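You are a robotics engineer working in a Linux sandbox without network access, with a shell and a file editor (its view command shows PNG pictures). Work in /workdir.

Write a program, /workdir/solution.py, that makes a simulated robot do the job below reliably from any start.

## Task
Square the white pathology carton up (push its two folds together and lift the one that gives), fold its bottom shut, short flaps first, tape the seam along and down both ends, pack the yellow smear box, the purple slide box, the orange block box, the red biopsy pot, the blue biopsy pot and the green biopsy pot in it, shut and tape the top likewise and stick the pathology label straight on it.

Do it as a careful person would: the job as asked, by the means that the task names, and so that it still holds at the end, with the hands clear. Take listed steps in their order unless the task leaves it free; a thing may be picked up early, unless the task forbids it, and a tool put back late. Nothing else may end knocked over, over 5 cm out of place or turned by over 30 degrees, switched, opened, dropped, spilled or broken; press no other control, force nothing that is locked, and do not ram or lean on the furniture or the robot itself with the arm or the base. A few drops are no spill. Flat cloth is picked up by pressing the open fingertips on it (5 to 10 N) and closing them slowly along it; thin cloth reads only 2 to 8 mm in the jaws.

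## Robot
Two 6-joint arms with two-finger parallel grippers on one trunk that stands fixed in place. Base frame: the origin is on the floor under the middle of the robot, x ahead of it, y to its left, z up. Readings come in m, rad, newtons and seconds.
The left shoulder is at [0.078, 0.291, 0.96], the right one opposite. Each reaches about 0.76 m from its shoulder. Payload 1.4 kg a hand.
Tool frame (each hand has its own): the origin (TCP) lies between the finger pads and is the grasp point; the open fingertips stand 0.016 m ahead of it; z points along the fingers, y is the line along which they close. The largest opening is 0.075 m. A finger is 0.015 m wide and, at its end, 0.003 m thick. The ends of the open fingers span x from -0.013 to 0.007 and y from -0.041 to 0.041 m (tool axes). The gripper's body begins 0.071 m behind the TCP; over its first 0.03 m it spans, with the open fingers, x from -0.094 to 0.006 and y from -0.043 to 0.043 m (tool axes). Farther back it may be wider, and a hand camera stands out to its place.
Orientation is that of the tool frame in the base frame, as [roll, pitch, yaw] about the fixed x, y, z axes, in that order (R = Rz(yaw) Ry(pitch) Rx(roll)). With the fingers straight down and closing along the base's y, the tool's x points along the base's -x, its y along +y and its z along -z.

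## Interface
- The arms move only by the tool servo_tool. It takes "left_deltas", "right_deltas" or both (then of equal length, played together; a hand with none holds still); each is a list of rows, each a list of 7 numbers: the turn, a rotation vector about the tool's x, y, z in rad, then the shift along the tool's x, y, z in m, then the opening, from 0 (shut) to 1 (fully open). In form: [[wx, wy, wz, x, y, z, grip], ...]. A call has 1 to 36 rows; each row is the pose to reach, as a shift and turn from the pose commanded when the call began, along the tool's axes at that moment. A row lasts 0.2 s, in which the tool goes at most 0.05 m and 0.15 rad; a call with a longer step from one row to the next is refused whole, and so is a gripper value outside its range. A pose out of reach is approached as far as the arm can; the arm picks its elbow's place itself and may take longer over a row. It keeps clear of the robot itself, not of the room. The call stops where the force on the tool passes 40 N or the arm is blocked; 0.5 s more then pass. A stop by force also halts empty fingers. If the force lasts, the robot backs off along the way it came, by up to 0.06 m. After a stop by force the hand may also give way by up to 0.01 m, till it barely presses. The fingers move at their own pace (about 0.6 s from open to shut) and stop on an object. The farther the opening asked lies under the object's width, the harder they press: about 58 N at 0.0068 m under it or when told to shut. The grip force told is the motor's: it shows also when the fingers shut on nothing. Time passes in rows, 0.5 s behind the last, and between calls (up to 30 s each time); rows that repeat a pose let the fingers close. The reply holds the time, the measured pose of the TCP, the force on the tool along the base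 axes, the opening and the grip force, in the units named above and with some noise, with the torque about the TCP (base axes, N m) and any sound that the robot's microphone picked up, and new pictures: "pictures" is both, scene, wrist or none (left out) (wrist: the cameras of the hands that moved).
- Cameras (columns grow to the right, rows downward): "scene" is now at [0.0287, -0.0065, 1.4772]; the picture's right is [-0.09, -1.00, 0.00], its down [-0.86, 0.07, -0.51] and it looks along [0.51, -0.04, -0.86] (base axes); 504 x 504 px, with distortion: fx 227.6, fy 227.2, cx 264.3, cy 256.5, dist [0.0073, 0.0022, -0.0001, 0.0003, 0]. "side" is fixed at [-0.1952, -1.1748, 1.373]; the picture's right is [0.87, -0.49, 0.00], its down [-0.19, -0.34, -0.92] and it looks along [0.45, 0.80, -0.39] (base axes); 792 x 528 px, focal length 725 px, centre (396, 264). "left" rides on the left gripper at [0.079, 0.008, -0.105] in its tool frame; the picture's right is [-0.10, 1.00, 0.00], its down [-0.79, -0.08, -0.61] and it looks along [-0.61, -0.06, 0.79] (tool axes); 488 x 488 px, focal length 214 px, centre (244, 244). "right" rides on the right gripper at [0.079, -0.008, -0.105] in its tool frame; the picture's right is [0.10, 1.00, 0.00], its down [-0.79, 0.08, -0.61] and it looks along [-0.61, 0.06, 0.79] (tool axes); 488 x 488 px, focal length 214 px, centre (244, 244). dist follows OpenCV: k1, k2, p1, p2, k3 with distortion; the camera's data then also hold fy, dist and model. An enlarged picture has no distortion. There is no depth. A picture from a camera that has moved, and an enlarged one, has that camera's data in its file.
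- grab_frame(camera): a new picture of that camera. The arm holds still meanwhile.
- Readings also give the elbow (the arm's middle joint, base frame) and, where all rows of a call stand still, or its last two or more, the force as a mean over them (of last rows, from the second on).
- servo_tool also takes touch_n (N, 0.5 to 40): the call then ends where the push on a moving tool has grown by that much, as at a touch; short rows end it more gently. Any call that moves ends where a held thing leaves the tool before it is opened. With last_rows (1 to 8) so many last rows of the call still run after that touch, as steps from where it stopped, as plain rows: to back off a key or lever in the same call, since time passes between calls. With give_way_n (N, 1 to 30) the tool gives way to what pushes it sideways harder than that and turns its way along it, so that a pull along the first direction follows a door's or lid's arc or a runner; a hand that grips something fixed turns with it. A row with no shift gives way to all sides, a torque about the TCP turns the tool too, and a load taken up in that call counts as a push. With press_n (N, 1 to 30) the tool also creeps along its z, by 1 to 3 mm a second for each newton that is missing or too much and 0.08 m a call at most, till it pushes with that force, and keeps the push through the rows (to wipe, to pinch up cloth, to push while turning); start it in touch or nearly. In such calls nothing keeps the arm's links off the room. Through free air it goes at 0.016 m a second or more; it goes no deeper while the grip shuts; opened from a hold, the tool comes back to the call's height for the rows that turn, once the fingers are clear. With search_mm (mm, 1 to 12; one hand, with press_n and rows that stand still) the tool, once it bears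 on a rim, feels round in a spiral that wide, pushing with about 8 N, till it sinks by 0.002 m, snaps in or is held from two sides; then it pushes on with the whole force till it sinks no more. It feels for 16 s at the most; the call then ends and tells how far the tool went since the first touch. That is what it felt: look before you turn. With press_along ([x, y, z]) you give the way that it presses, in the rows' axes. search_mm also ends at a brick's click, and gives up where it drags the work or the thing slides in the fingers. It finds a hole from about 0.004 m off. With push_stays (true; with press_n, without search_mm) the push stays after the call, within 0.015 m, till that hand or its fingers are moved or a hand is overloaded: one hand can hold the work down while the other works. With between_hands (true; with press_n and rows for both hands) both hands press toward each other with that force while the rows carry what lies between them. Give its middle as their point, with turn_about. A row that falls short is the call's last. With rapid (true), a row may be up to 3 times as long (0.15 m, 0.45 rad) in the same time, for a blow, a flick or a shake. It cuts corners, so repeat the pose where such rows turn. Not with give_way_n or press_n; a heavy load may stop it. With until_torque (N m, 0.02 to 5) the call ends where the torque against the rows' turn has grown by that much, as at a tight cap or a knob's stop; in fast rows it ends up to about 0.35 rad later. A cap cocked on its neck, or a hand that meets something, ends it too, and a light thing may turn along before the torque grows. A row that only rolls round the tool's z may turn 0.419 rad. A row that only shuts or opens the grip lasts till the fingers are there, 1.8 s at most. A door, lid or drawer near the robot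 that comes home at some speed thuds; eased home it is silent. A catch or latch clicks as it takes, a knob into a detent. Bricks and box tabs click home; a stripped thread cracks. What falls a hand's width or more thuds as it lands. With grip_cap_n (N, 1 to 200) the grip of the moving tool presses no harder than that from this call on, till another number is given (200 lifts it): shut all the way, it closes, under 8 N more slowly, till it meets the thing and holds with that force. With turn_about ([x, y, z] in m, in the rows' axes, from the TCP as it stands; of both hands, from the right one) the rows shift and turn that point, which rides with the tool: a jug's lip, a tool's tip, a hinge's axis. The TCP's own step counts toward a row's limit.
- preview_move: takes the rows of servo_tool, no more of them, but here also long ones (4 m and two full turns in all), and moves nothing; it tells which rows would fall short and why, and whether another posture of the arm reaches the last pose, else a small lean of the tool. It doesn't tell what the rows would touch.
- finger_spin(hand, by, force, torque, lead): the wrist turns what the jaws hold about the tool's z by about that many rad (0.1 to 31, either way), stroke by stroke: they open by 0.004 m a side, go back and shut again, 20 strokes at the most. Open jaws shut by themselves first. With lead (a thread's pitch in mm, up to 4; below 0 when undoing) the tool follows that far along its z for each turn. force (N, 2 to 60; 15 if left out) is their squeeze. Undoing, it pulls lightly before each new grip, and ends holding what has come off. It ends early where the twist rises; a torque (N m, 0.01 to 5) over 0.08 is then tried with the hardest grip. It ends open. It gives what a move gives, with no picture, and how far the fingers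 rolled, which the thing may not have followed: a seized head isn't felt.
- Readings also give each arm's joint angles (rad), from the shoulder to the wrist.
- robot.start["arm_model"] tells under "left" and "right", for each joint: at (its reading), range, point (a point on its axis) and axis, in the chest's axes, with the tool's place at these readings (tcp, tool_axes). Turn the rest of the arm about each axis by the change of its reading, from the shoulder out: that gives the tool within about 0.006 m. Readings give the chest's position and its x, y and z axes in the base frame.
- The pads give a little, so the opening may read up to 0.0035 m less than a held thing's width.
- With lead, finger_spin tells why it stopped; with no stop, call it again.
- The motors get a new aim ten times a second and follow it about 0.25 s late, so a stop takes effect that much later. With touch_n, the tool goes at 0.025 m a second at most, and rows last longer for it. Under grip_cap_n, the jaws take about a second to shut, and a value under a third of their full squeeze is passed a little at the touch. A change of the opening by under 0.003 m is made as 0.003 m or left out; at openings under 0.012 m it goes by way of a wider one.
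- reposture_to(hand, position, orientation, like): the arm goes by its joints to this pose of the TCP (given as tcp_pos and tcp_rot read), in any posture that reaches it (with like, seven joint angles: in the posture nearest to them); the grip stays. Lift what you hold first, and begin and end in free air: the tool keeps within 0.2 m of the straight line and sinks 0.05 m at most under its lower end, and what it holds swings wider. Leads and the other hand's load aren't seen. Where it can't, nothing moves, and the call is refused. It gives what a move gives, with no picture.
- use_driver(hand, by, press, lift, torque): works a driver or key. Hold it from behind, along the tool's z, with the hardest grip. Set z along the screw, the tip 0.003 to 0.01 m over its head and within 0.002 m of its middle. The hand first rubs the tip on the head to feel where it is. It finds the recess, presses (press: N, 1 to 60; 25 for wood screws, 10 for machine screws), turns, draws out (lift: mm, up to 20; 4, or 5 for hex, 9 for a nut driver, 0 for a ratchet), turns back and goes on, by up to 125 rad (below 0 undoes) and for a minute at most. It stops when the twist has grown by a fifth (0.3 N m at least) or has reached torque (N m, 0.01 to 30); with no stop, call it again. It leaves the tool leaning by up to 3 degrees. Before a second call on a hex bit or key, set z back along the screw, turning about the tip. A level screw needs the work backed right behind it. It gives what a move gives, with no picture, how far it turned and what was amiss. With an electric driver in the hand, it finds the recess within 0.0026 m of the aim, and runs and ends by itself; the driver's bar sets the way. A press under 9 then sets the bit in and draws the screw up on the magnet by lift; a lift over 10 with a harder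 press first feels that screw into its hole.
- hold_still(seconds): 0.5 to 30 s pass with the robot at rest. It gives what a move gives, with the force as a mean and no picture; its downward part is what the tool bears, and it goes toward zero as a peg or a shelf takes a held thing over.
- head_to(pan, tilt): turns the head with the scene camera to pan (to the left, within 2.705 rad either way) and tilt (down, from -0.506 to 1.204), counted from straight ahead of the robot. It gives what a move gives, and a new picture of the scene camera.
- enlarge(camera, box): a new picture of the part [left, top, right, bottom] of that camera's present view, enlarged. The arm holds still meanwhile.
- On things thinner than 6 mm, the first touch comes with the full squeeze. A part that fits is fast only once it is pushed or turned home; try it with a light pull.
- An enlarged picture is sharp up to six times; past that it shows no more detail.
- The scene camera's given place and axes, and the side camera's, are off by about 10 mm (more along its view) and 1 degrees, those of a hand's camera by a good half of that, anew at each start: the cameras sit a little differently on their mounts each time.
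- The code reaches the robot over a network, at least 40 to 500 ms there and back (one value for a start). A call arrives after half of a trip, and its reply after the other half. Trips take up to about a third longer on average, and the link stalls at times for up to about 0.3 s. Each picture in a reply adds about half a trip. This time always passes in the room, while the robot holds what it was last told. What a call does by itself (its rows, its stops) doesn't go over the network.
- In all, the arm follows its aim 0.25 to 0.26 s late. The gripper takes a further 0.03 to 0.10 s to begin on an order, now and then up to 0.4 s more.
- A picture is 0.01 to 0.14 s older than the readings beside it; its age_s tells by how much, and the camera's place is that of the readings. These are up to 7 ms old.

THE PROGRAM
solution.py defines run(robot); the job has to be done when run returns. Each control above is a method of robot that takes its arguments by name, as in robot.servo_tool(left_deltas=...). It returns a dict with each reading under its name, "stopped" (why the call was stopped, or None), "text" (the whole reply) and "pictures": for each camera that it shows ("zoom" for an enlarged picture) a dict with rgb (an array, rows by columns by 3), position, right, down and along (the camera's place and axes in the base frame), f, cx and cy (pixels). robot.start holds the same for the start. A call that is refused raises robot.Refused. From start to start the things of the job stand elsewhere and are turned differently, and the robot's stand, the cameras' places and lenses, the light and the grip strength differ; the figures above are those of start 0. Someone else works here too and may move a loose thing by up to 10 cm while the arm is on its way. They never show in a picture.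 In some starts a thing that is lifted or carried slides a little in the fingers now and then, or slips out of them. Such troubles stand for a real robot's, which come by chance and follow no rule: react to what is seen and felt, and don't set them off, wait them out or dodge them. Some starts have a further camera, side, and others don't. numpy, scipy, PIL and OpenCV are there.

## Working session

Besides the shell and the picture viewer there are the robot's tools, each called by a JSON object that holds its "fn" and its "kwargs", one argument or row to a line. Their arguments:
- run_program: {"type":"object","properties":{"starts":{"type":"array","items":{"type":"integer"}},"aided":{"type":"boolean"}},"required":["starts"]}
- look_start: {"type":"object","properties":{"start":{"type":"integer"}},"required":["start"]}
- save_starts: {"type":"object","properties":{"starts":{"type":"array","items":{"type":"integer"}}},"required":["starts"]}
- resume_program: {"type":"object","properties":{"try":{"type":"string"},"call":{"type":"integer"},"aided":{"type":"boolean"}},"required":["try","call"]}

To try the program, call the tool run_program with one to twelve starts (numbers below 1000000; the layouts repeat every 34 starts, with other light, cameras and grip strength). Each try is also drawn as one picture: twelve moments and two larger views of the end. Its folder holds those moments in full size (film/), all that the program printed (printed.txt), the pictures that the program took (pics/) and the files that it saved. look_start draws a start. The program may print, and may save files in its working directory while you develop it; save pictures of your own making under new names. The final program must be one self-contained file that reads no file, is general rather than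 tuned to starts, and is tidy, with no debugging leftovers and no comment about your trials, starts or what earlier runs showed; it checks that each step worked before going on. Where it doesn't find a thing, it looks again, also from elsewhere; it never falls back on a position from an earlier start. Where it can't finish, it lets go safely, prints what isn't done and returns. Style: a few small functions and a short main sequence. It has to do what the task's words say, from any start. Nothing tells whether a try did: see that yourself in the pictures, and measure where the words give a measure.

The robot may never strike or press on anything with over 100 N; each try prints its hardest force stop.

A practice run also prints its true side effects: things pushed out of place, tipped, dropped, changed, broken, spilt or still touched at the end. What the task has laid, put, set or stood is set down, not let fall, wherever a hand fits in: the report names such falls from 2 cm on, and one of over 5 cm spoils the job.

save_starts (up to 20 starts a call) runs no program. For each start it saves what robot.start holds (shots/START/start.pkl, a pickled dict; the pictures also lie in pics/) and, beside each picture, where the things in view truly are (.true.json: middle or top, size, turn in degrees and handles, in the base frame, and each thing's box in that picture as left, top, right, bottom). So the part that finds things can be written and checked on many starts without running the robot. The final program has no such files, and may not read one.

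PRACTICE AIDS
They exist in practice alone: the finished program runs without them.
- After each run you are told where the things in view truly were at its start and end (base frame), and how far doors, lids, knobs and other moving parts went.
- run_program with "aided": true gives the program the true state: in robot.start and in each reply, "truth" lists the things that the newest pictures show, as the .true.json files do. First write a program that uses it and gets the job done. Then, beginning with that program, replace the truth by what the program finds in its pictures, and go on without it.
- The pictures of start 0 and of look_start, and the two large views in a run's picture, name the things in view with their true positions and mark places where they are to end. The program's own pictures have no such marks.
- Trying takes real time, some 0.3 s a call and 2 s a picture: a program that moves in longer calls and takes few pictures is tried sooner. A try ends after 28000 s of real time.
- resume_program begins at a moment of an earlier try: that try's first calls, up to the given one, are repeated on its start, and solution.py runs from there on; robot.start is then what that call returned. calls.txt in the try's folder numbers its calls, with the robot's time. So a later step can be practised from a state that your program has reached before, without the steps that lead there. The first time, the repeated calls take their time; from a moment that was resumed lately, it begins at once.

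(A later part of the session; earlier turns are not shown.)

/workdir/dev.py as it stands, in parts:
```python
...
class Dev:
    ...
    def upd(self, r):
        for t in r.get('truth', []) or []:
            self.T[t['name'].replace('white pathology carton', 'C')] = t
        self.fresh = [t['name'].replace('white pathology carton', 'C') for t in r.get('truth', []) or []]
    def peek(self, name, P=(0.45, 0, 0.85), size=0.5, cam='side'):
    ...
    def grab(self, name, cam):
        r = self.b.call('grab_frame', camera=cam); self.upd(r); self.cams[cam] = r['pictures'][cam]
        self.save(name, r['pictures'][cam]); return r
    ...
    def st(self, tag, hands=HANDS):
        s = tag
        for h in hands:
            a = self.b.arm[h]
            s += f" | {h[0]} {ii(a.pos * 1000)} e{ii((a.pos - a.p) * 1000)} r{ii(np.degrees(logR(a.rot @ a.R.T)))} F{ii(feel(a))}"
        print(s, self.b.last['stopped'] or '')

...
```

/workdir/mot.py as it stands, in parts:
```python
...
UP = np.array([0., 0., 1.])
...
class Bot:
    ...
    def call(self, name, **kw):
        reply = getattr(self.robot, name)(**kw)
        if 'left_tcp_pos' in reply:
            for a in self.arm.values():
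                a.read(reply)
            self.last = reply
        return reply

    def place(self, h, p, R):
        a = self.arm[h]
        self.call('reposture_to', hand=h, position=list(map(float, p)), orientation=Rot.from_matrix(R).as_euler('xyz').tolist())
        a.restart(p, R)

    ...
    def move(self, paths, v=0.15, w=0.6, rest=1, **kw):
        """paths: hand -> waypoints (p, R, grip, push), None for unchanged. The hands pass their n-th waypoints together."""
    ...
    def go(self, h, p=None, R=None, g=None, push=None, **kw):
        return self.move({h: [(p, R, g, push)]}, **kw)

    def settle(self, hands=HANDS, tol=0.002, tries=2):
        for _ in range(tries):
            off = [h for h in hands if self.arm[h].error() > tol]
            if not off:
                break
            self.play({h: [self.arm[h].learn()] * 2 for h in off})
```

View /workdir/v/a.png

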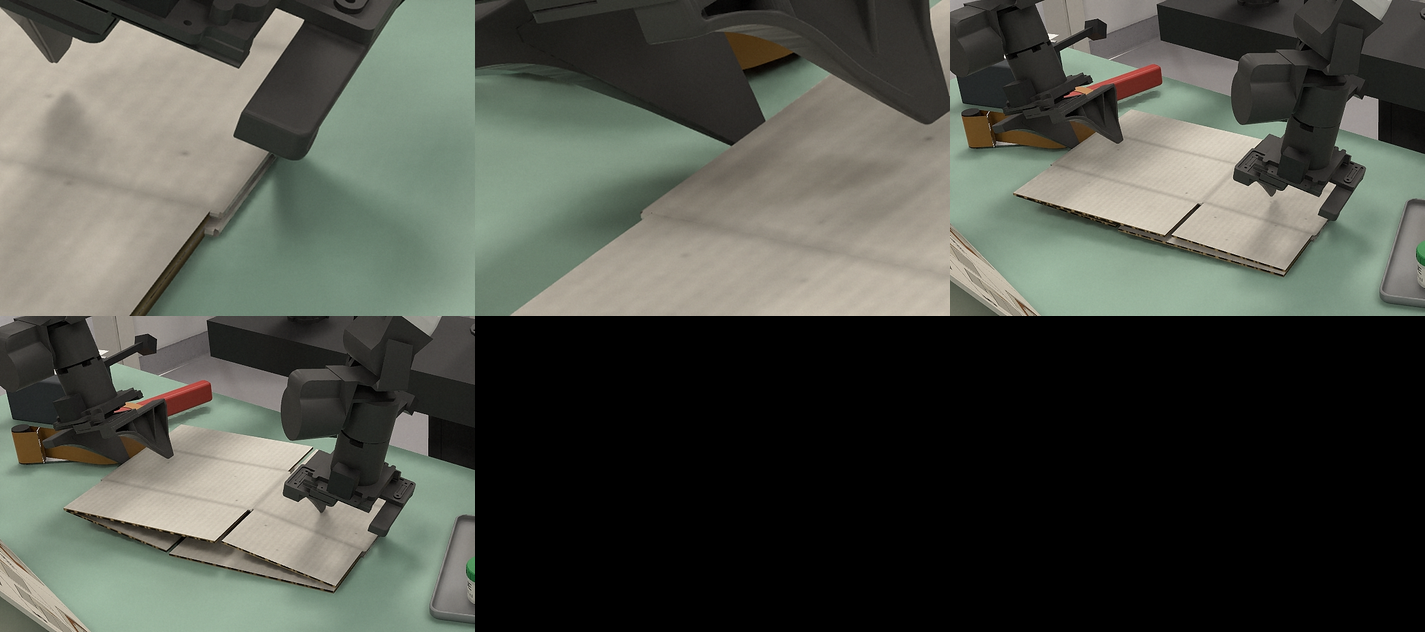

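```bash
cd /workdir; ls; echo ------; cat kin.py; echo ------; cat mot.py; echo ------; cat dev.py; echo ------; cat solution.py
```

```text
__pycache__
cnt
dev.py
kin.py
mot.py
pics
runs
sheet.sh
sheetn.sh
shots
solution.py
start0
tools_m.py
v
------
import numpy as np
from scipy.spatial.transform import Rotation as Rot

def rotv(v):
    v = np.asarray(v, float)
    a = np.linalg.norm(v)
    if a < 1e-12:
        return np.eye(3)
    x, y, z = v / a
    K = np.array([[0, -z, y], [z, 0, -x], [-y, x, 0]])
    return np.eye(3) + np.sin(a) * K + (1 - np.cos(a)) * K @ K

def logR(R):
    return Rot.from_matrix(R).as_rotvec()

def Rx(d): return rotv([np.radians(d), 0, 0])
def Ry(d): return rotv([0, np.radians(d), 0])
def Rz(d): return rotv([0, 0, np.radians(d)])
def unit(v):
    v = np.asarray(v, float)
    return v / np.linalg.norm(v)
DOWN = np.diag([-1., 1., -1.])
def frame(z, x):
    z = unit(z); x = np.asarray(x, float); x = unit(x - z * (x @ z))
    return np.column_stack([x, np.cross(z, x), z])

class Chain:
    USED = [0, 1, 3, 4, 5, 6]
    def __init__(self, model, chest):
        u = self.USED
        self.at = np.array(model['at'])[u]
        self.lo, self.hi = np.array(model['range'])[u].T
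        self.pts = np.array(model['point'])[u] + chest
        self.axes = np.array([unit(a) for a in np.array(model['axis'])[u]])
        self.tcp = np.array(model['tcp']) + chest
        self.tool = Rot.from_matrix(np.array(model['tool_axes']).T).as_matrix()
    def links(self, q):
        R, t = np.eye(3), np.zeros(3)
        pts, axes = [], []
        for p, a, d in zip(self.pts, self.axes, q - self.at):
            pts.append(R @ p + t); axes.append(R @ a)
            Q = rotv(a * d)
            t = t + R @ (p - Q @ p)
            R = R @ Q
        return R @ self.tcp + t, R @ self.tool, np.array(pts), np.array(axes)
    def fk(self, q):
        return self.links(q)[:2]
    def jac(self, q):
        p, R, pts, axes = self.links(q)
        return np.vstack([np.cross(axes, p - pts).T, axes.T])
    def ik(self, p, R, q=None, n=60):
        if q is None:
            d = p - self.pts[0]
            q = np.array([np.arctan2(d[1], d[0]) * self.axes[0][2], 0.3, 1.6, 0.8, 1.57, 0.])
        q = np.array(q, float)
        for _ in range(n):
            p0, R0, pts, axes = self.links(q)
            e = np.r_[p - p0, 0.2 * logR(R @ R0.T)]
            if np.linalg.norm(e) < 1e-5:
                break
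            J = np.vstack([np.cross(axes, p0 - pts).T, 0.2 * axes.T])
            dq = J.T @ np.linalg.solve(J @ J.T + 1e-4 * np.eye(6), e)
            q = np.clip(q + dq * min(1, 0.4 / np.abs(dq).max()), self.lo, self.hi)
        return q, np.linalg.norm(e)
    def margin(self, q):
        return np.minimum(q - self.lo, self.hi - q).min()
------
from kin import *

HANDS = ('left', 'right')
STIFF = np.array([80., 80., 80., 10., 10., 10.])
FRICTION = np.array([0.0055, 0.016, 0.017, 0.021, 0.02, 0.019])
UP = np.array([0., 0., 1.])

class Arm:
    """One arm: the wanted pose (p, R) and push, and the command that makes the soft joints reach it."""
    def __init__(self, name, start):
        self.name = name
        self.chain = Chain(start['arm_model'][name], np.array(start['chest position']))
        self.grip = 1.0
        self.load = (0.0, np.zeros(3))
        self.lead = {1: FRICTION.copy(), -1: -FRICTION}
        self.read(start)
        self.restart(self.pos, self.rot)

    def read(self, reply):
        n = self.name
        self.pos = np.array(reply[n + '_tcp_pos'])
        self.rot = Rot.from_euler('xyz', reply[n + '_tcp_rot']).as_matrix()
        self.q = self.chain.ik(self.pos, self.rot, np.array(reply[n + '_joint angles'])[Chain.USED], 5)[0]
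        self.force = np.array(reply[n + '_force'])
        self.width = reply[n + '_gripper_width']

    def restart(self, p, R):
        self.p, self.R = np.array(p, float), R
        self.cp, self.cR = self.p, R
        self.qd = self.qc = self.chain.ik(self.p, R, self.q)[0]
        self.push = np.zeros(3)
        self.way = np.zeros(6)
        self.bend = np.zeros(6)

    def command(self):
        lead = np.where(self.way > 0, self.lead[1], np.where(self.way < 0, self.lead[-1], 0))
        self.qc = np.clip(self.qd + lead + self.bend, self.chain.lo + 0.01, self.chain.hi - 0.01)
        return (*self.chain.fk(self.qc), self.grip)

    def aim(self, p, R, grip, push):
        q, miss = self.chain.ik(p, R, self.qd)
        self.miss = miss
        self.way = np.where(np.abs(q - self.qd) > 3e-4, np.sign(q - self.qd), self.way)
        self.p, self.R, self.grip, self.push, self.qd = p, R, grip, push, q
        weight = self.load[0] * UP
        self.bend = self.chain.jac(q).T @ np.r_[push + weight, np.cross(R @ self.load[1], weight)] / STIFF
        return self.command()

    def learn(self, gain=1.0):
        """Take what is left of the error into the joints' leads, and aim each joint at its goal anew."""
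        e = self.qd - self.q
        for j in range(6):
            if self.way[j]:
                lead = self.lead[int(self.way[j])]
                lead[j] = np.clip(lead[j] + gain * e[j], *(self.way[j] * FRICTION[j] + np.array([-0.06, 0.06])))
        self.way = np.where(np.abs(e) > 0.15 * FRICTION, np.sign(e), self.way)
        return self.command()

    def error(self):
        return np.linalg.norm(self.pos - self.p) + 0.1 * np.linalg.norm(logR(self.rot @ self.R.T))

    def torques(self):
        return STIFF * (self.qc - self.q - (self.qc - self.qd - self.bend))

class Bot:
    def __init__(self, robot):
        self.robot = robot
        self.arm = {h: Arm(h, robot.start) for h in HANDS}
        self.last = robot.start

    def call(self, name, **kw):
        reply = getattr(self.robot, name)(**kw)
        if 'left_tcp_pos' in reply:
            for a in self.arm.values():
                a.read(reply)
            self.last = reply
        return reply

    def place(self, h, p, R):
        a = self.arm[h]
        self.call('reposture_to', hand=h, position=list(map(float, p)), orientation=Rot.from_matrix(R).as_euler('xyz').tolist())
        a.restart(p, R)

    def play(self, rows, **kw):
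        for i in range(0, max(map(len, rows.values())), 36):
            args = {}
            for h, r in rows.items():
                a = self.arm[h]
                args[h + '_deltas'] = [[*map(float, logR(a.cR.T @ R)), *map(float, a.cR.T @ (p - a.cp)), float(g)] for p, R, g in r[i:i + 36]]
                a.cp, a.cR = r[i:i + 36][-1][:2]
            reply = self.call('servo_tool', rapid=True, **args, **kw)
            if reply['stopped']:
                for h in rows:
                    self.arm[h].restart(self.arm[h].pos, self.arm[h].rot)
                break
        return reply

    def move(self, paths, v=0.15, w=0.6, rest=1, **kw):
        """paths: hand -> waypoints (p, R, grip, push), None for unchanged. The hands pass their n-th waypoints together."""
        rows = {h: [] for h in paths}
        for k in range(max(map(len, paths.values()))):
            legs, n = {}, 1
            for h, way in paths.items():
                a = self.arm[h]
                now = (a.p, a.R, a.grip, a.push)
                goal = [c if x is None else x for c, x in zip(now, tuple(way[min(k, len(way) - 1)]) + (None,) * 3)]
                step, turn, more = np.asarray(goal[0]) - a.p, logR(a.R.T @ goal[1]), np.asarray(goal[3]) - a.push
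                legs[h] = now, step, turn, goal[2], more
                n = max(n, np.linalg.norm(step) / (0.2 * v), np.linalg.norm(turn) / (0.2 * w), np.linalg.norm(more) / 2)
            n = int(np.ceil(n - 1e-6))
            for h, (now, step, turn, grip, more) in legs.items():
                rows[h] += [self.arm[h].aim(now[0] + step * t, now[1] @ rotv(turn * t), grip, now[3] + more * t) for t in np.arange(1, n + 1) / n]
        return self.play({h: r + r[-1:] * rest for h, r in rows.items()}, **kw)

    def go(self, h, p=None, R=None, g=None, push=None, **kw):
        return self.move({h: [(p, R, g, push)]}, **kw)

    def settle(self, hands=HANDS, tol=0.002, tries=2):
        for _ in range(tries):
            off = [h for h in hands if self.arm[h].error() > tol]
            if not off:
                break
            self.play({h: [self.arm[h].learn()] * 2 for h in off})
------
import os, pickle, time, json
from PIL import Image
from mot import *
np.set_printoptions(precision=3, suppress=True, linewidth=200)
def project(pic, P):
    d = np.atleast_2d(P) - pic['position']
    x, y, z = d @ pic['right'], d @ pic['down'], d @ pic['along']
    return np.c_[pic['cx'] + pic['f'] * x / z, pic['cy'] + pic.get('fy', pic['f']) * y / z]
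def ii(v): return '[' + ' '.join(str(int(round(x))) for x in v) + ']'
class Dev:
    def __init__(self, b):
        self.b = b; self.n = 0; self.cams = {}
        for c, p in b.robot.start['pictures'].items(): self.cams[c] = p
        self.T = {}
        self.upd(b.robot.start)
    def upd(self, r):
        for t in r.get('truth', []) or []:
            self.T[t['name'].replace('white pathology carton', 'C')] = t
        self.fresh = [t['name'].replace('white pathology carton', 'C') for t in r.get('truth', []) or []]
    def peek(self, name, P=(0.45, 0, 0.85), size=0.5, cam='side'):
        if cam not in self.cams:
            self.cams[cam] = self.b.call('grab_frame', camera=cam)['pictures'][cam]
        pic = self.cams[cam]
        P = np.array(P, float)
        u, v = project(pic, P)[0]
        H, W = pic['rgb'].shape[:2]
        h = min(size / 2 * pic['f'] / ((P - pic['position']) @ pic['along']), W / 2 - 1); hv = h * H / W
        u = np.clip(u, h, W - h); v = np.clip(v, hv, H - hv)
        r = self.b.call('enlarge', camera=cam, box=[int(u - h), int(v - hv), int(u + h), int(v + hv)])
        self.upd(r)
        self.save(name, r['pictures']['zoom'])
        return r
    def save(self, name, pic):
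        Image.fromarray(pic['rgb']).save(f'p{self.n:02d}_{name}.png')
        pickle.dump(pic, open(f'p{self.n:02d}_{name}.pkl', 'wb')); self.n += 1
    def grab(self, name, cam):
        r = self.b.call('grab_frame', camera=cam); self.upd(r); self.cams[cam] = r['pictures'][cam]
        self.save(name, r['pictures'][cam]); return r
    def angles(self):
        return ' '.join(f"{''.join(w[0] for w in k.split()[1:])}={self.T[k]['now']:.0f}" for k in sorted(self.fresh) if 'now' in self.T[k])
    def st(self, tag, hands=HANDS):
        s = tag
        for h in hands:
            a = self.b.arm[h]
            s += f" | {h[0]} {ii(a.pos * 1000)} e{ii((a.pos - a.p) * 1000)} r{ii(np.degrees(logR(a.rot @ a.R.T)))} F{ii(feel(a))}"
        print(s, self.b.last['stopped'] or '')

def feel(a):
    J = a.chain.jac(a.q)[:3]
    w = 1 / (STIFF * FRICTION)
    return np.linalg.lstsq(J.T * w[:, None], a.torques() * w, rcond=None)[0]
def counter():
    import fcntl
    with open('/workdir/cnt', 'r+') as f:
        k = int(f.read()); f.seek(0); f.write(str(k + 1)); f.truncate()
    return k
------
import sys
sys.path.insert(0,'/workdir')
from dev import *
def run(robot):
    b=Bot(robot); d=Dev(b); L,Rr=b.arm['left'],b.arm['right']
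    tl,tr,hl,hr=16,16,0.003,0.009
    b.place('right',[0.35,-0.3,1.0],Ry(-15)@DOWN); b.place('left',[0.35,0.3,1.0],Ry(-15)@DOWN)
    t=d.T['C inside']; yaw=t['yaw']; M=Rz(yaw); X,Y,Z=M.T
    c=np.array(t['top']); c[2]=0.74; c+=0.045*Y
    RL=Rz(yaw+90)@Rx(-tl)@DOWN; RR=Rz(yaw+90)@Rx(tr)@DOWN
    pl=c-0.120*X-RL@[-0.003,0.0375,0.016]; pr=c+0.268*X-RR@[-0.003,-0.0375,0.016]
    b.move({'left':[(pl+0.12*Z,RL,1),(pl+0.02*Z,)],'right':[(pr+0.12*Z,RR,1),(pr+0.02*Z,)]})
    b.settle()
    b.move({'left':[(pl,),(None,None,None,-3*Z)],'right':[(pr,),(None,None,None,-3*Z)]},v=0.03); d.st('down')
    pl[2]=L.pos[2]+hl-0.001; pr[2]=Rr.pos[2]+hr-0.001
    b.move({'left':[(pl+0.002*X,None,None,0*Z)],'right':[(pr,None,None,0*Z)]},v=0.03); b.settle(tol=0.0007,tries=3); d.st('hover')
    for k in range(1,4):
        b.move({'left':[(pl+0.002*X+0.002*k*X,)],'right':[(pr-0.006*k*X,)]},v=0.02);d.st('in')
    b.move({'left':[(None,None,None,4*X)],'right':[(None,None,None,-4*X)]},v=0.03); d.st('pre')
    d.peek('l',c-0.11*X,0.15); d.peek('r',c+0.26*X,0.15)
    pr=Rr.pos.copy()
    for F in range(8,33,4):
        up=min(0.025,(F-4)*0.003)
        b.move({'left':[(None,None,None,F*X+(F*up/0.37-1.5)*Z)],'right':[(pr+up*Z,None,None,-F*X-F*up/0.37*Z)]},v=0.03)
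        d.st(f'F{F}')
        if F>12:
            d.peek('a',c+0.07*X+0.05*Z,0.6); print(d.angles())
            if d.T['C left wall']['now']>5: break
        if b.last['stopped']: break
```

```bash
cd /workdir; cat sheet.sh sheetn.sh tools_m.py; ls start0/pics shots/31 shots/31/pics; cat shots/31/pics/000_scene.true.json
```

```text
#!/bin/bash
# sheet.sh [glob] [cols] [scale]: montage of newest run's p*.png
d=$(ls -d /workdir/runs/* | sort -V | tail -1); cd $d; python3 /workdir/tools_m.py /workdir/v/a.png ${2:-3} ${3:-0.66} $(ls ${1:-p*}.png); echo $d; ls ${1:-p*}.png | tr '\n' ' '
#!/bin/bash
# sheetn.sh N glob cols scale: montage over the N newest runs
cd /workdir; f=""; for d in $(ls -d runs/* | sort -V | tail -$1); do f="$f $(ls $d/$2.png 2>/dev/null)"; done; python3 tools_m.py v/a.png ${3:-3} ${4:-0.66} $f; echo $f | sed 's#runs/##g'
import sys
from PIL import Image
def mont(files,out,cols=2,scale=1.0):
    ims=[Image.open(f).convert('RGB') for f in files]
    if scale!=1: ims=[i.resize((int(i.width*scale),int(i.height*scale)),Image.LANCZOS) for i in ims]
    W=max(i.width for i in ims);H=max(i.height for i in ims)
    rows=(len(ims)+cols-1)//cols
    o=Image.new('RGB',(W*cols,H*rows))
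    for k,im in enumerate(ims): o.paste(im,((k%cols)*W,(k//cols)*H))
    o.save(out)
if __name__=='__main__':
    mont(sys.argv[4:],sys.argv[1],int(sys.argv[2]),float(sys.argv[3]))
shots/31:
pics
start.pkl

shots/31/pics:
000_left.json
000_left.png
000_left.true.json
000_right.json
000_right.png
000_right.true.json
000_scene.json
000_scene.png
000_scene.true.json
000_side.json
000_side.png
000_side.true.json

start0/pics:
000_left.json
000_left.png
000_right.json
000_right.png
000_scene.json
000_scene.png
000_side.json
000_side.png
{"time_s": 0.0, "things": [{"name": "white pathology carton", "centre": [0.418, -0.034, 0.742], "size": [0.22, 0.101, 0.004], "yaw": -77.0, "tilt": 0, "foot_top_z": [0.74, 0.743]}, {"name": "yellow smear box", "centre": [0.347, 0.215, 0.755], "size": [0.08, 0.04, 0.022], "yaw": 24.0, "tilt": 0, "foot_top_z": [0.744, 0.766], "box": [170, 268, 191, 292]}, {"name": "white pathology carton inside", "top": [0.375, -0.044, 0.818], "size": [0.208, 0.138], "yaw": -77.0}, {"name": "purple slide box", "centre": [0.283, 0.373, 0.759], "size": [0.082, 0.034, 0.03], "yaw": 25.0, "tilt": 0, "foot_top_z": [0.744, 0.774], "box": [123, 293, 146, 318]}, {"name": "orange block box", "centre": [0.315, 0.294, 0.761], "size": [0.062, 0.046, 0.034], "yaw": 18.0, "tilt": 0, "foot_top_z": [0.744, 0.778], "box": [146, 280, 169, 303]}, {"name": "red biopsy pot", "centre": [0.371, 0.408, 0.765], "size": [0.042, 0.042, 0.042], "yaw": 22.0, "tilt": 0, "foot_top_z": [0.744, 0.786], "box": [115, 276, 133, 290]}, {"name": "blue biopsy pot", "centre": [0.403, 0.33, 0.765], "size": [0.042, 0.042, 0.042], "yaw": 22.0, "tilt": 0, "foot_top_z": [0.744, 0.786], "box": [139, 264, 155, 278]}, {"name": "green biopsy pot", "centre": [0.435, 0.251, 0.765], "size": [0.042, 0.042, 0.042],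 "yaw": 22.0, "tilt": 0, "foot_top_z": [0.744, 0.786], "box": [161, 252, 176, 266]}, {"name": "pathology label", "centre": [0.34, -0.571, 0.815], "size": [0.076, 0.114, 0.0], "yaw": -72.0, "tilt": 0, "foot_top_z": [0.814, 0.816]}, {"name": "specimen tray", "centre": [0.352, 0.309, 0.746], "size": [0.2, 0.28, 0.012], "yaw": 22.0, "tilt": 0, "foot_top_z": [0.74, 0.752], "box": [109, 247, 201, 329]}, {"name": "white pathology carton left bottom flap", "centre": [0.328, -0.019, 0.748], "handles": [[0.304, -0.049, 0.749]], "moves": "turns", "axis": [0.23, -0.97, 0.03], "pivot": [0.365, -0.01, 0.748], "now": 0.0, "shut_open": [90.0, 0.0], "box": [222, 257, 262, 289]}, {"name": "white pathology carton front bottom flap", "centre": [0.332, -0.054, 0.742], "handles": [[0.295, -0.026, 0.742]], "moves": "turns", "axis": [-0.23, 0.97, 0.0], "pivot": [0.369, -0.045, 0.742], "now": 0.0, "shut_open": [90.0, 0.0], "box": [230, 259, 281, 290]}, {"name": "white pathology carton left wall", "centre": [0.41, 0.0, 0.748], "moves": "turns", "axis": [-0.97, -0.23, 0.0], "pivot": [0.427, -0.073, 0.749], "now": 2.0, "shut_open": [90.0, 0.0], "box": [213, 243, 257, 273]}, {"name": "white pathology carton back bottom flap", "centre": [0.366, -0.2, 0.751], "handles": [[0.345, -0.242, 0.751]], "moves": "turns", "axis": [0.23, -0.97, 0.0], "pivot": [0.403, -0.191, 0.751], "now": 0.0, "shut_open": [90.0, 0.0], "box": [259, 238, 314, 271]}, {"name": "white pathology carton back wall", "centre": [0.453, -0.18, 0.751], "moves": "turns", "axis": [-0.97, -0.23, 0.0], "pivot": [0.478, -0.287, 0.749], "now": 178.0, "shut_open": [90.0, 0.0], "box": [254, 220, 305, 258]}, {"name": "white pathology carton left top flap", "centre": [0.493, 0.02, 0.748], "handles": [[0.522, 0.027, 0.748]], "moves": "turns", "axis":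 [-0.23, 0.97, -0.03], "pivot": [0.456, 0.011, 0.748], "now": 0.0, "shut_open": [90.0, 0.0], "box": [208, 231, 239, 253]}]}
```

View /workdir/start0/pics/000_scene.png

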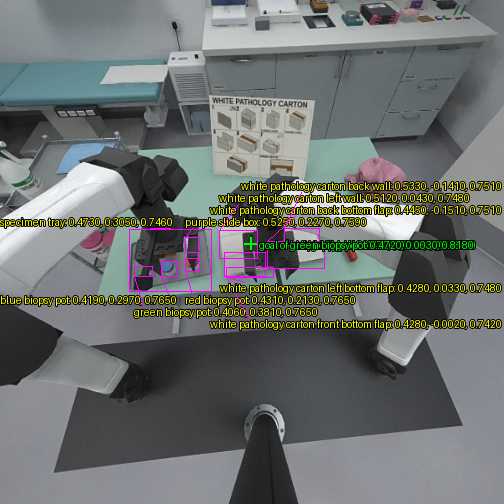

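View /workdir/shots/31/pics/000_side.png

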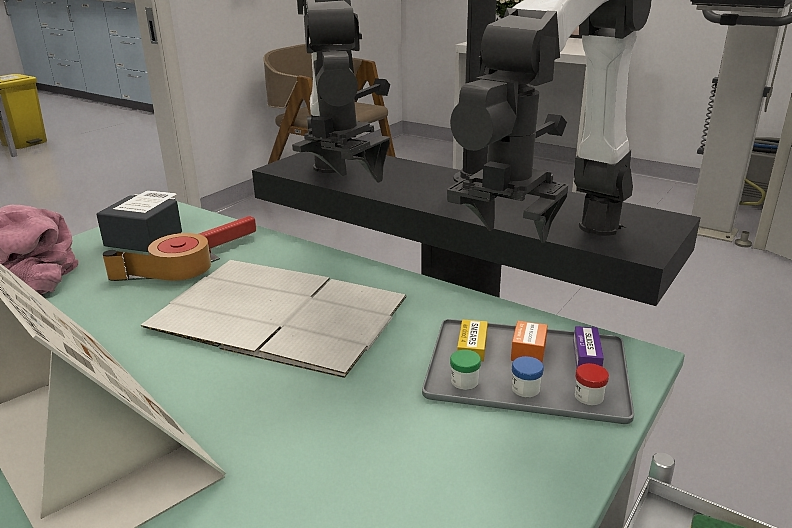

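```bash
cd /workdir; cat runs/013_start31/printed.txt; cat runs/013_start31/calls.txt | tail -12; ./sheet.sh "p*" 3 0.5
```

```text
down | l [396 52 766] e[0 1 0] r[1 0 0] F[0 0 -3] | r [471 -265 765] e[2 -1 -1] r[0 0 0] F[0 0 -3] 
hover | l [397 50 768] e[0 0 0] r[0 0 0] F[0 0 0] | r [467 -264 773] e[-2 0 0] r[0 0 0] F[0 0 0] 
in | l [396 49 768] e[0 2 0] r[0 0 0] F[0 0 0] | r [467 -261 772] e[-1 -2 -1] r[0 0 0] F[0 0 0] 
in | l [399 47 768] e[1 2 0] r[0 0 0] F[0 -1 -1] | r [467 -254 773] e[1 -1 -1] r[0 0 0] F[0 0 0] 
in | l [400 46 769] e[2 2 1] r[0 0 0] F[0 -1 -1] | r [467 -249 774] e[2 -1 1] r[0 0 0] F[0 0 -1] 
pre | l [400 43 770] e[3 -1 1] r[0 0 0] F[1 -4 -1] | r [466 -247 773] e[0 1 0] r[0 0 0] F[-1 4 0] 
F8 | l [401 42 769] e[3 -1 1] r[0 -1 0] F[1 -8 -1] | r [465 -244 784] e[0 2 -1] r[1 0 0] F[-2 7 0] 
F12 | l [402 41 769] e[4 -2 1] r[0 -1 0] F[2 -11 0] | r [464 -243 794] e[-1 4 -4] r[1 0 0] F[-3 11 1] 
F16 | l [402 40 770] e[4 -3 2] r[-1 -1 0] F[3 -15 0] | r [464 -241 796] e[-1 6 -3] r[1 0 0] F[-4 14 0] 
bbf=0 bw=178 ftf=0 lbf=0 ltf=0 lw=2 rtf=-0
F20 | l [403 39 771] e[5 -4 3] r[-1 -1 0] F[4 -19 0] | r [464 -239 798] e[-1 8 -1] r[1 0 0] F[-5 18 0] 
bbf=0 bw=169 ftf=0 lbf=0 ltf=0 lw=11 rtf=-0
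11 17.2 s servo_tool
12 18.7 s servo_tool
13 20.1 s servo_tool
14 21.5 s servo_tool
15 21.8 s enlarge
16 22.6 s enlarge
17 24.6 s servo_tool
18 26.2 s servo_tool
19 27.8 s servo_tool
20 28.0 s enlarge
21 30.0 s servo_tool
22 30.3 s enlarge
/workdir/runs/013_start31
p00_l.png p01_r.png p02_a.png p03_a.png 
```

```bash
cd /workdir; cat shots/31/pics/000_side.true.json | python3 -c "
import json,sys
for t in json.load(sys.stdin)['things']:
    if 'gun' in t['name'] or 'label' in t['name'] or 'carton' not in t['name']: print(t)
"; cat shots/31/pics/000_side.json
cat > solution.py <<'E'
import sys
sys.path.insert(0,'/workdir')
from dev import *
def run(robot):
    b=Bot(robot); d=Dev(b); L,Rr=b.arm['left'],b.arm['right']
    b.place('right',[0.25,-0.55,1.0],Rz(-50)@DOWN); b.place('left',[0.25,0.55,1.0],Rz(50)@DOWN)
    r=b.call('head_to',pan=-0.3,tilt=1.0); d.upd(r); d.cams['scene']=r['pictures']['scene']
    g=d.T['red tape gun']; print(g)
    c=np.array(g['centre']); H=np.array(g['handles'][0])
    d.peek('s',c,0.36,'scene'); d.peek('side',c,0.3)
    f=np.array([np.cos(np.radians(g['yaw'])),np.sin(np.radians(g['yaw'])),0])
    if f@(c-H)<0: f=-f
    yaw=np.degrees(np.arctan2(f[1],f[0]))
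    b.place('right',H+[0,0,0.15],Rz(yaw)@DOWN)
    d.grab('w','right')
    b.move({'right':[(H+0.04*UP,)]}); b.settle(['right']); b.go('right',H,v=0.05); b.settle(['right']); d.st('at',['right'])
    d.grab('w','right')
    b.go('right',g=0,rest=4); print('width',Rr.width); d.st('grip',['right'])
    b.go('right',H+0.1*UP,v=0.05); d.st('lift',['right']); print(Rr.force, Rr.qc-Rr.q)
    d.grab('w','right')
    d.peek('side',c+0.1*UP,0.4); print(d.T['red tape gun'])
    b.go('right',H+0.2*UP+[0.1,0.1,0],Rz(0)@Ry(-20)@DOWN,v=0.1); d.st('lift',['right']); 
    d.peek('side',Rr.pos+[0.1,0,0],0.4); print(d.T['red tape gun'])
    d.peek('s',Rr.pos+[0.15,0,0.05],0.3,'scene')
E
```

```text
{'name': 'yellow smear box', 'centre': [0.347, 0.215, 0.755], 'size': [0.08, 0.04, 0.022], 'yaw': 24.0, 'tilt': 0, 'foot_top_z': [0.744, 0.766], 'box': [457, 320, 488, 361]}
{'name': 'purple slide box', 'centre': [0.283, 0.373, 0.759], 'size': [0.082, 0.034, 0.03], 'yaw': 25.0, 'tilt': 0, 'foot_top_z': [0.744, 0.774], 'box': [573, 326, 604, 369]}
{'name': 'orange block box', 'centre': [0.315, 0.294, 0.761], 'size': [0.062, 0.046, 0.034], 'yaw': 18.0, 'tilt': 0, 'foot_top_z': [0.744, 0.778], 'box': [511, 321, 548, 363]}
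{'name': 'red biopsy pot', 'centre': [0.371, 0.408, 0.765], 'size': [0.042, 0.042, 0.042], 'yaw': 22.0, 'tilt': 0, 'foot_top_z': [0.744, 0.786], 'box': [575, 363, 609, 405]}
{'name': 'blue biopsy pot', 'centre': [0.403, 0.33, 0.765], 'size': [0.042, 0.042, 0.042], 'yaw': 22.0, 'tilt': 0, 'foot_top_z': [0.744, 0.786], 'box': [512, 356, 544, 398]}
{'name': 'green biopsy pot', 'centre': [0.435, 0.251, 0.765], 'size': [0.042, 0.042, 0.042], 'yaw': 22.0, 'tilt': 0, 'foot_top_z': [0.744, 0.786], 'box': [450, 350, 481, 390]}
{'name': 'pathology label', 'centre': [0.34, -0.571, 0.815], 'size': [0.076, 0.114, 0.0], 'yaw': -72.0, 'tilt': 0, 'foot_top_z': [0.814, 0.816], 'box': [114, 191, 176, 213]}
{'name': 'specimen tray', 'centre': [0.352, 0.309, 0.746], 'size': [0.2, 0.28, 0.012], 'yaw': 22.0, 'tilt': 0, 'foot_top_z': [0.74, 0.752], 'box': [422, 319, 634, 424]}
{"position": [1.1141, 0.6121, 1.315], "right": [-0.5714, 0.8207, 0.0], "down": [0.3648, 0.254, -0.8958], "along": [-0.7351, -0.5118, -0.4445], "f": 665.3, "cx": 396.0, "cy": 264.0, "age_s": 0.04}
```

{"fn": "run_program", "kwargs": {
  "starts": [31],
  "aided": true
}}

```text
start 31: the program ran to its end; ended at 24 s after 18 calls; force stops 0; side effects: lab gun is still touched; picture: runs/014_start31/film.png
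truly, at the start (base frame, m): white pathology carton middle [0.418, -0.034, 0.742], turned -77.0 degrees; yellow smear box middle [0.347, 0.215, 0.755], turned 24.0 degrees; white pathology carton inside top [0.375, -0.044, 0.818], turned -77.0 degrees; purple slide box middle [0.283, 0.373, 0.759], turned 25.0 degrees; orange block box middle [0.315, 0.294, 0.761], turned 18.0 degrees; red biopsy pot middle [0.371, 0.408, 0.765], turned 22.0 degrees; blue biopsy pot middle [0.403, 0.33, 0.765], turned 22.0 degrees; green biopsy pot middle [0.435, 0.251, 0.765], turned 22.0 degrees; pathology label middle [0.34, -0.571, 0.815], turned -72.0 degrees; specimen tray middle [0.352, 0.309, 0.746], turned 22.0 degrees; white pathology carton left bottom flap middle [0.328, -0.019, 0.748], turned to 0.0 degrees (shut 90.0, open 0.0); white pathology carton front bottom flap middle [0.332, -0.054, 0.742], turned to 0.0 degrees (shut 90.0, open 0.0); white pathology carton left wall middle [0.41, 0.0, 0.748], turned to 2.0 degrees (shut 90.0, open 0.0); white pathology carton back bottom flap middle [0.366, -0.2, 0.751], turned to 0.0 degrees (shut 90.0, open 0.0); white pathology carton back wall middle [0.453, -0.18, 0.751], turned to 178.0 degrees (shut 90.0, open 0.0); white pathology carton left top flap middle [0.493, 0.02, 0.748], turned to 0.0 degrees (shut 90.0, open 0.0)
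truly, at the end (base frame, m): white pathology carton middle [0.418, -0.034, 0.742], turned -77.0 degrees; yellow smear box middle [0.347, 0.215, 0.755], turned 24.0 degrees; white pathology carton inside top [0.375, -0.044, 0.818], turned -77.0 degrees; purple slide box middle [0.283, 0.373, 0.759], turned 25.0 degrees; orange block box middle [0.315, 0.294, 0.761], turned 18.0 degrees; red biopsy pot middle [0.371, 0.408, 0.765], turned 22.0 degrees; blue biopsy pot middle [0.403, 0.33, 0.765], turned 22.0 degrees; green biopsy pot middle [0.435, 0.251, 0.765], turned 22.0 degrees; pathology label middle [0.34, -0.571, 0.815], turned -72.0 degrees; red tape gun middle [0.455, -0.272, 0.971], turned -2.0 degrees; white pathology carton back bottom flap middle [0.366, -0.2, 0.751], turned to 0.0 degrees (shut 90.0, open 0.0); white pathology carton back wall middle [0.453, -0.18, 0.751], turned to 178.0 degrees (shut 90.0, open 0.0); white pathology carton right top flap middle [0.543, -0.195, 0.744], turned to -0.0 degrees (shut 90.0, open 0.0); white pathology carton back top flap middle [0.539, -0.16, 0.751], turned to 0.0 degrees (shut 90.0, open 0.0); white pathology carton front bottom flap middle [0.332, -0.054, 0.742], turned to 0.0 degrees (shut 90.0, open 0.0); label feeder middle [0.365, -0.564, 0.777], turned -72.0 degrees
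truly, parts that move: white pathology carton left bottom flap turns from 90 (shut) to 0 (open) degrees: 0 at the start, 0 to 0 on the way, 0 at the end; white pathology carton front bottom flap turns from 90 (shut) to 0 (open) degrees: 0 at the start, 0 to 0 on the way, 0 at the end; white pathology carton left wall turns from 90 (shut) to 0 (open) degrees: 2 at the start, 2 to 2 on the way, 2 at the end; white pathology carton back bottom flap turns from 90 (shut) to 0 (open) degrees: 0 at the start, 0 to 0 on the way, 0 at the end; white pathology carton back wall turns from 90 (shut) to 0 (open) degrees: 178 at the start, 178 to 178 on the way, 178 at the end; white pathology carton left top flap turns from 90 (shut) to 0 (open) degrees: 0 at the start, 0 to 0 on the way, 0 at the end; white pathology carton right top flap turns from 90 (shut) to 0 (open) degrees: -0 at the start, -0 to -0 on the way, -0 at the end; white pathology carton right bottom flap turns from 90 (shut) to 0 (open) degrees: -0 at the start, -0 to -0 on the way, -0 at the end
{'name': 'red tape gun', 'centre': [0.381, -0.381, 0.769], 'size': [0.307, 0.125, 0.058], 'yaw': -8.0, 'tilt': 0, 'foot_top_z': [0.74, 0.798], 'handles': [[0.286, -0.384, 0.769]]}
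at | r [286 -385 770] e[0 -1 1] r[0 0 0] F[0 0 0] 
width 0.0221
grip | r [286 -386 769] e[1 -2 0] r[0 0 0] F[0 1 0] 
lift | r [272 -381 861] e[-14 3 -8] r[1 3 0] F[2 0 7] 
[ 0.8  1.4 -9.7] [-0.002 -0.037 -0.04   0.005 -0.001 -0.01 ]
{'name': 'red tape gun', 'centre': [0.367, -0.375, 0.854], 'size': [0.307, 0.125, 0.058], 'yaw': -9.0, 'tilt': 5, 'foot_top_z': [0.81, 0.897], 'handles': [[0.272, -0.377, 0.86]]}
lift | r [367 -287 952] e[-19 -3 -17] r[-1 6 0] F[2 1 7] 
{'name': 'red tape gun', 'centre': [0.455, -0.272, 0.971], 'size': [0.307, 0.125, 0.058], 'yaw': -2.0, 'tilt': 12, 'foot_top_z': [0.909, 1.033], 'handles': [[0.363, -0.286, 0.951]]}
```

```bash
cd /workdir; ./sheet.sh "p*" 3 0.8
```

```text
/workdir/runs/014_start31
p00_s.png p01_side.png p02_w.png p03_w.png p04_w.png p05_side.png p06_side.png p07_s.png 
```

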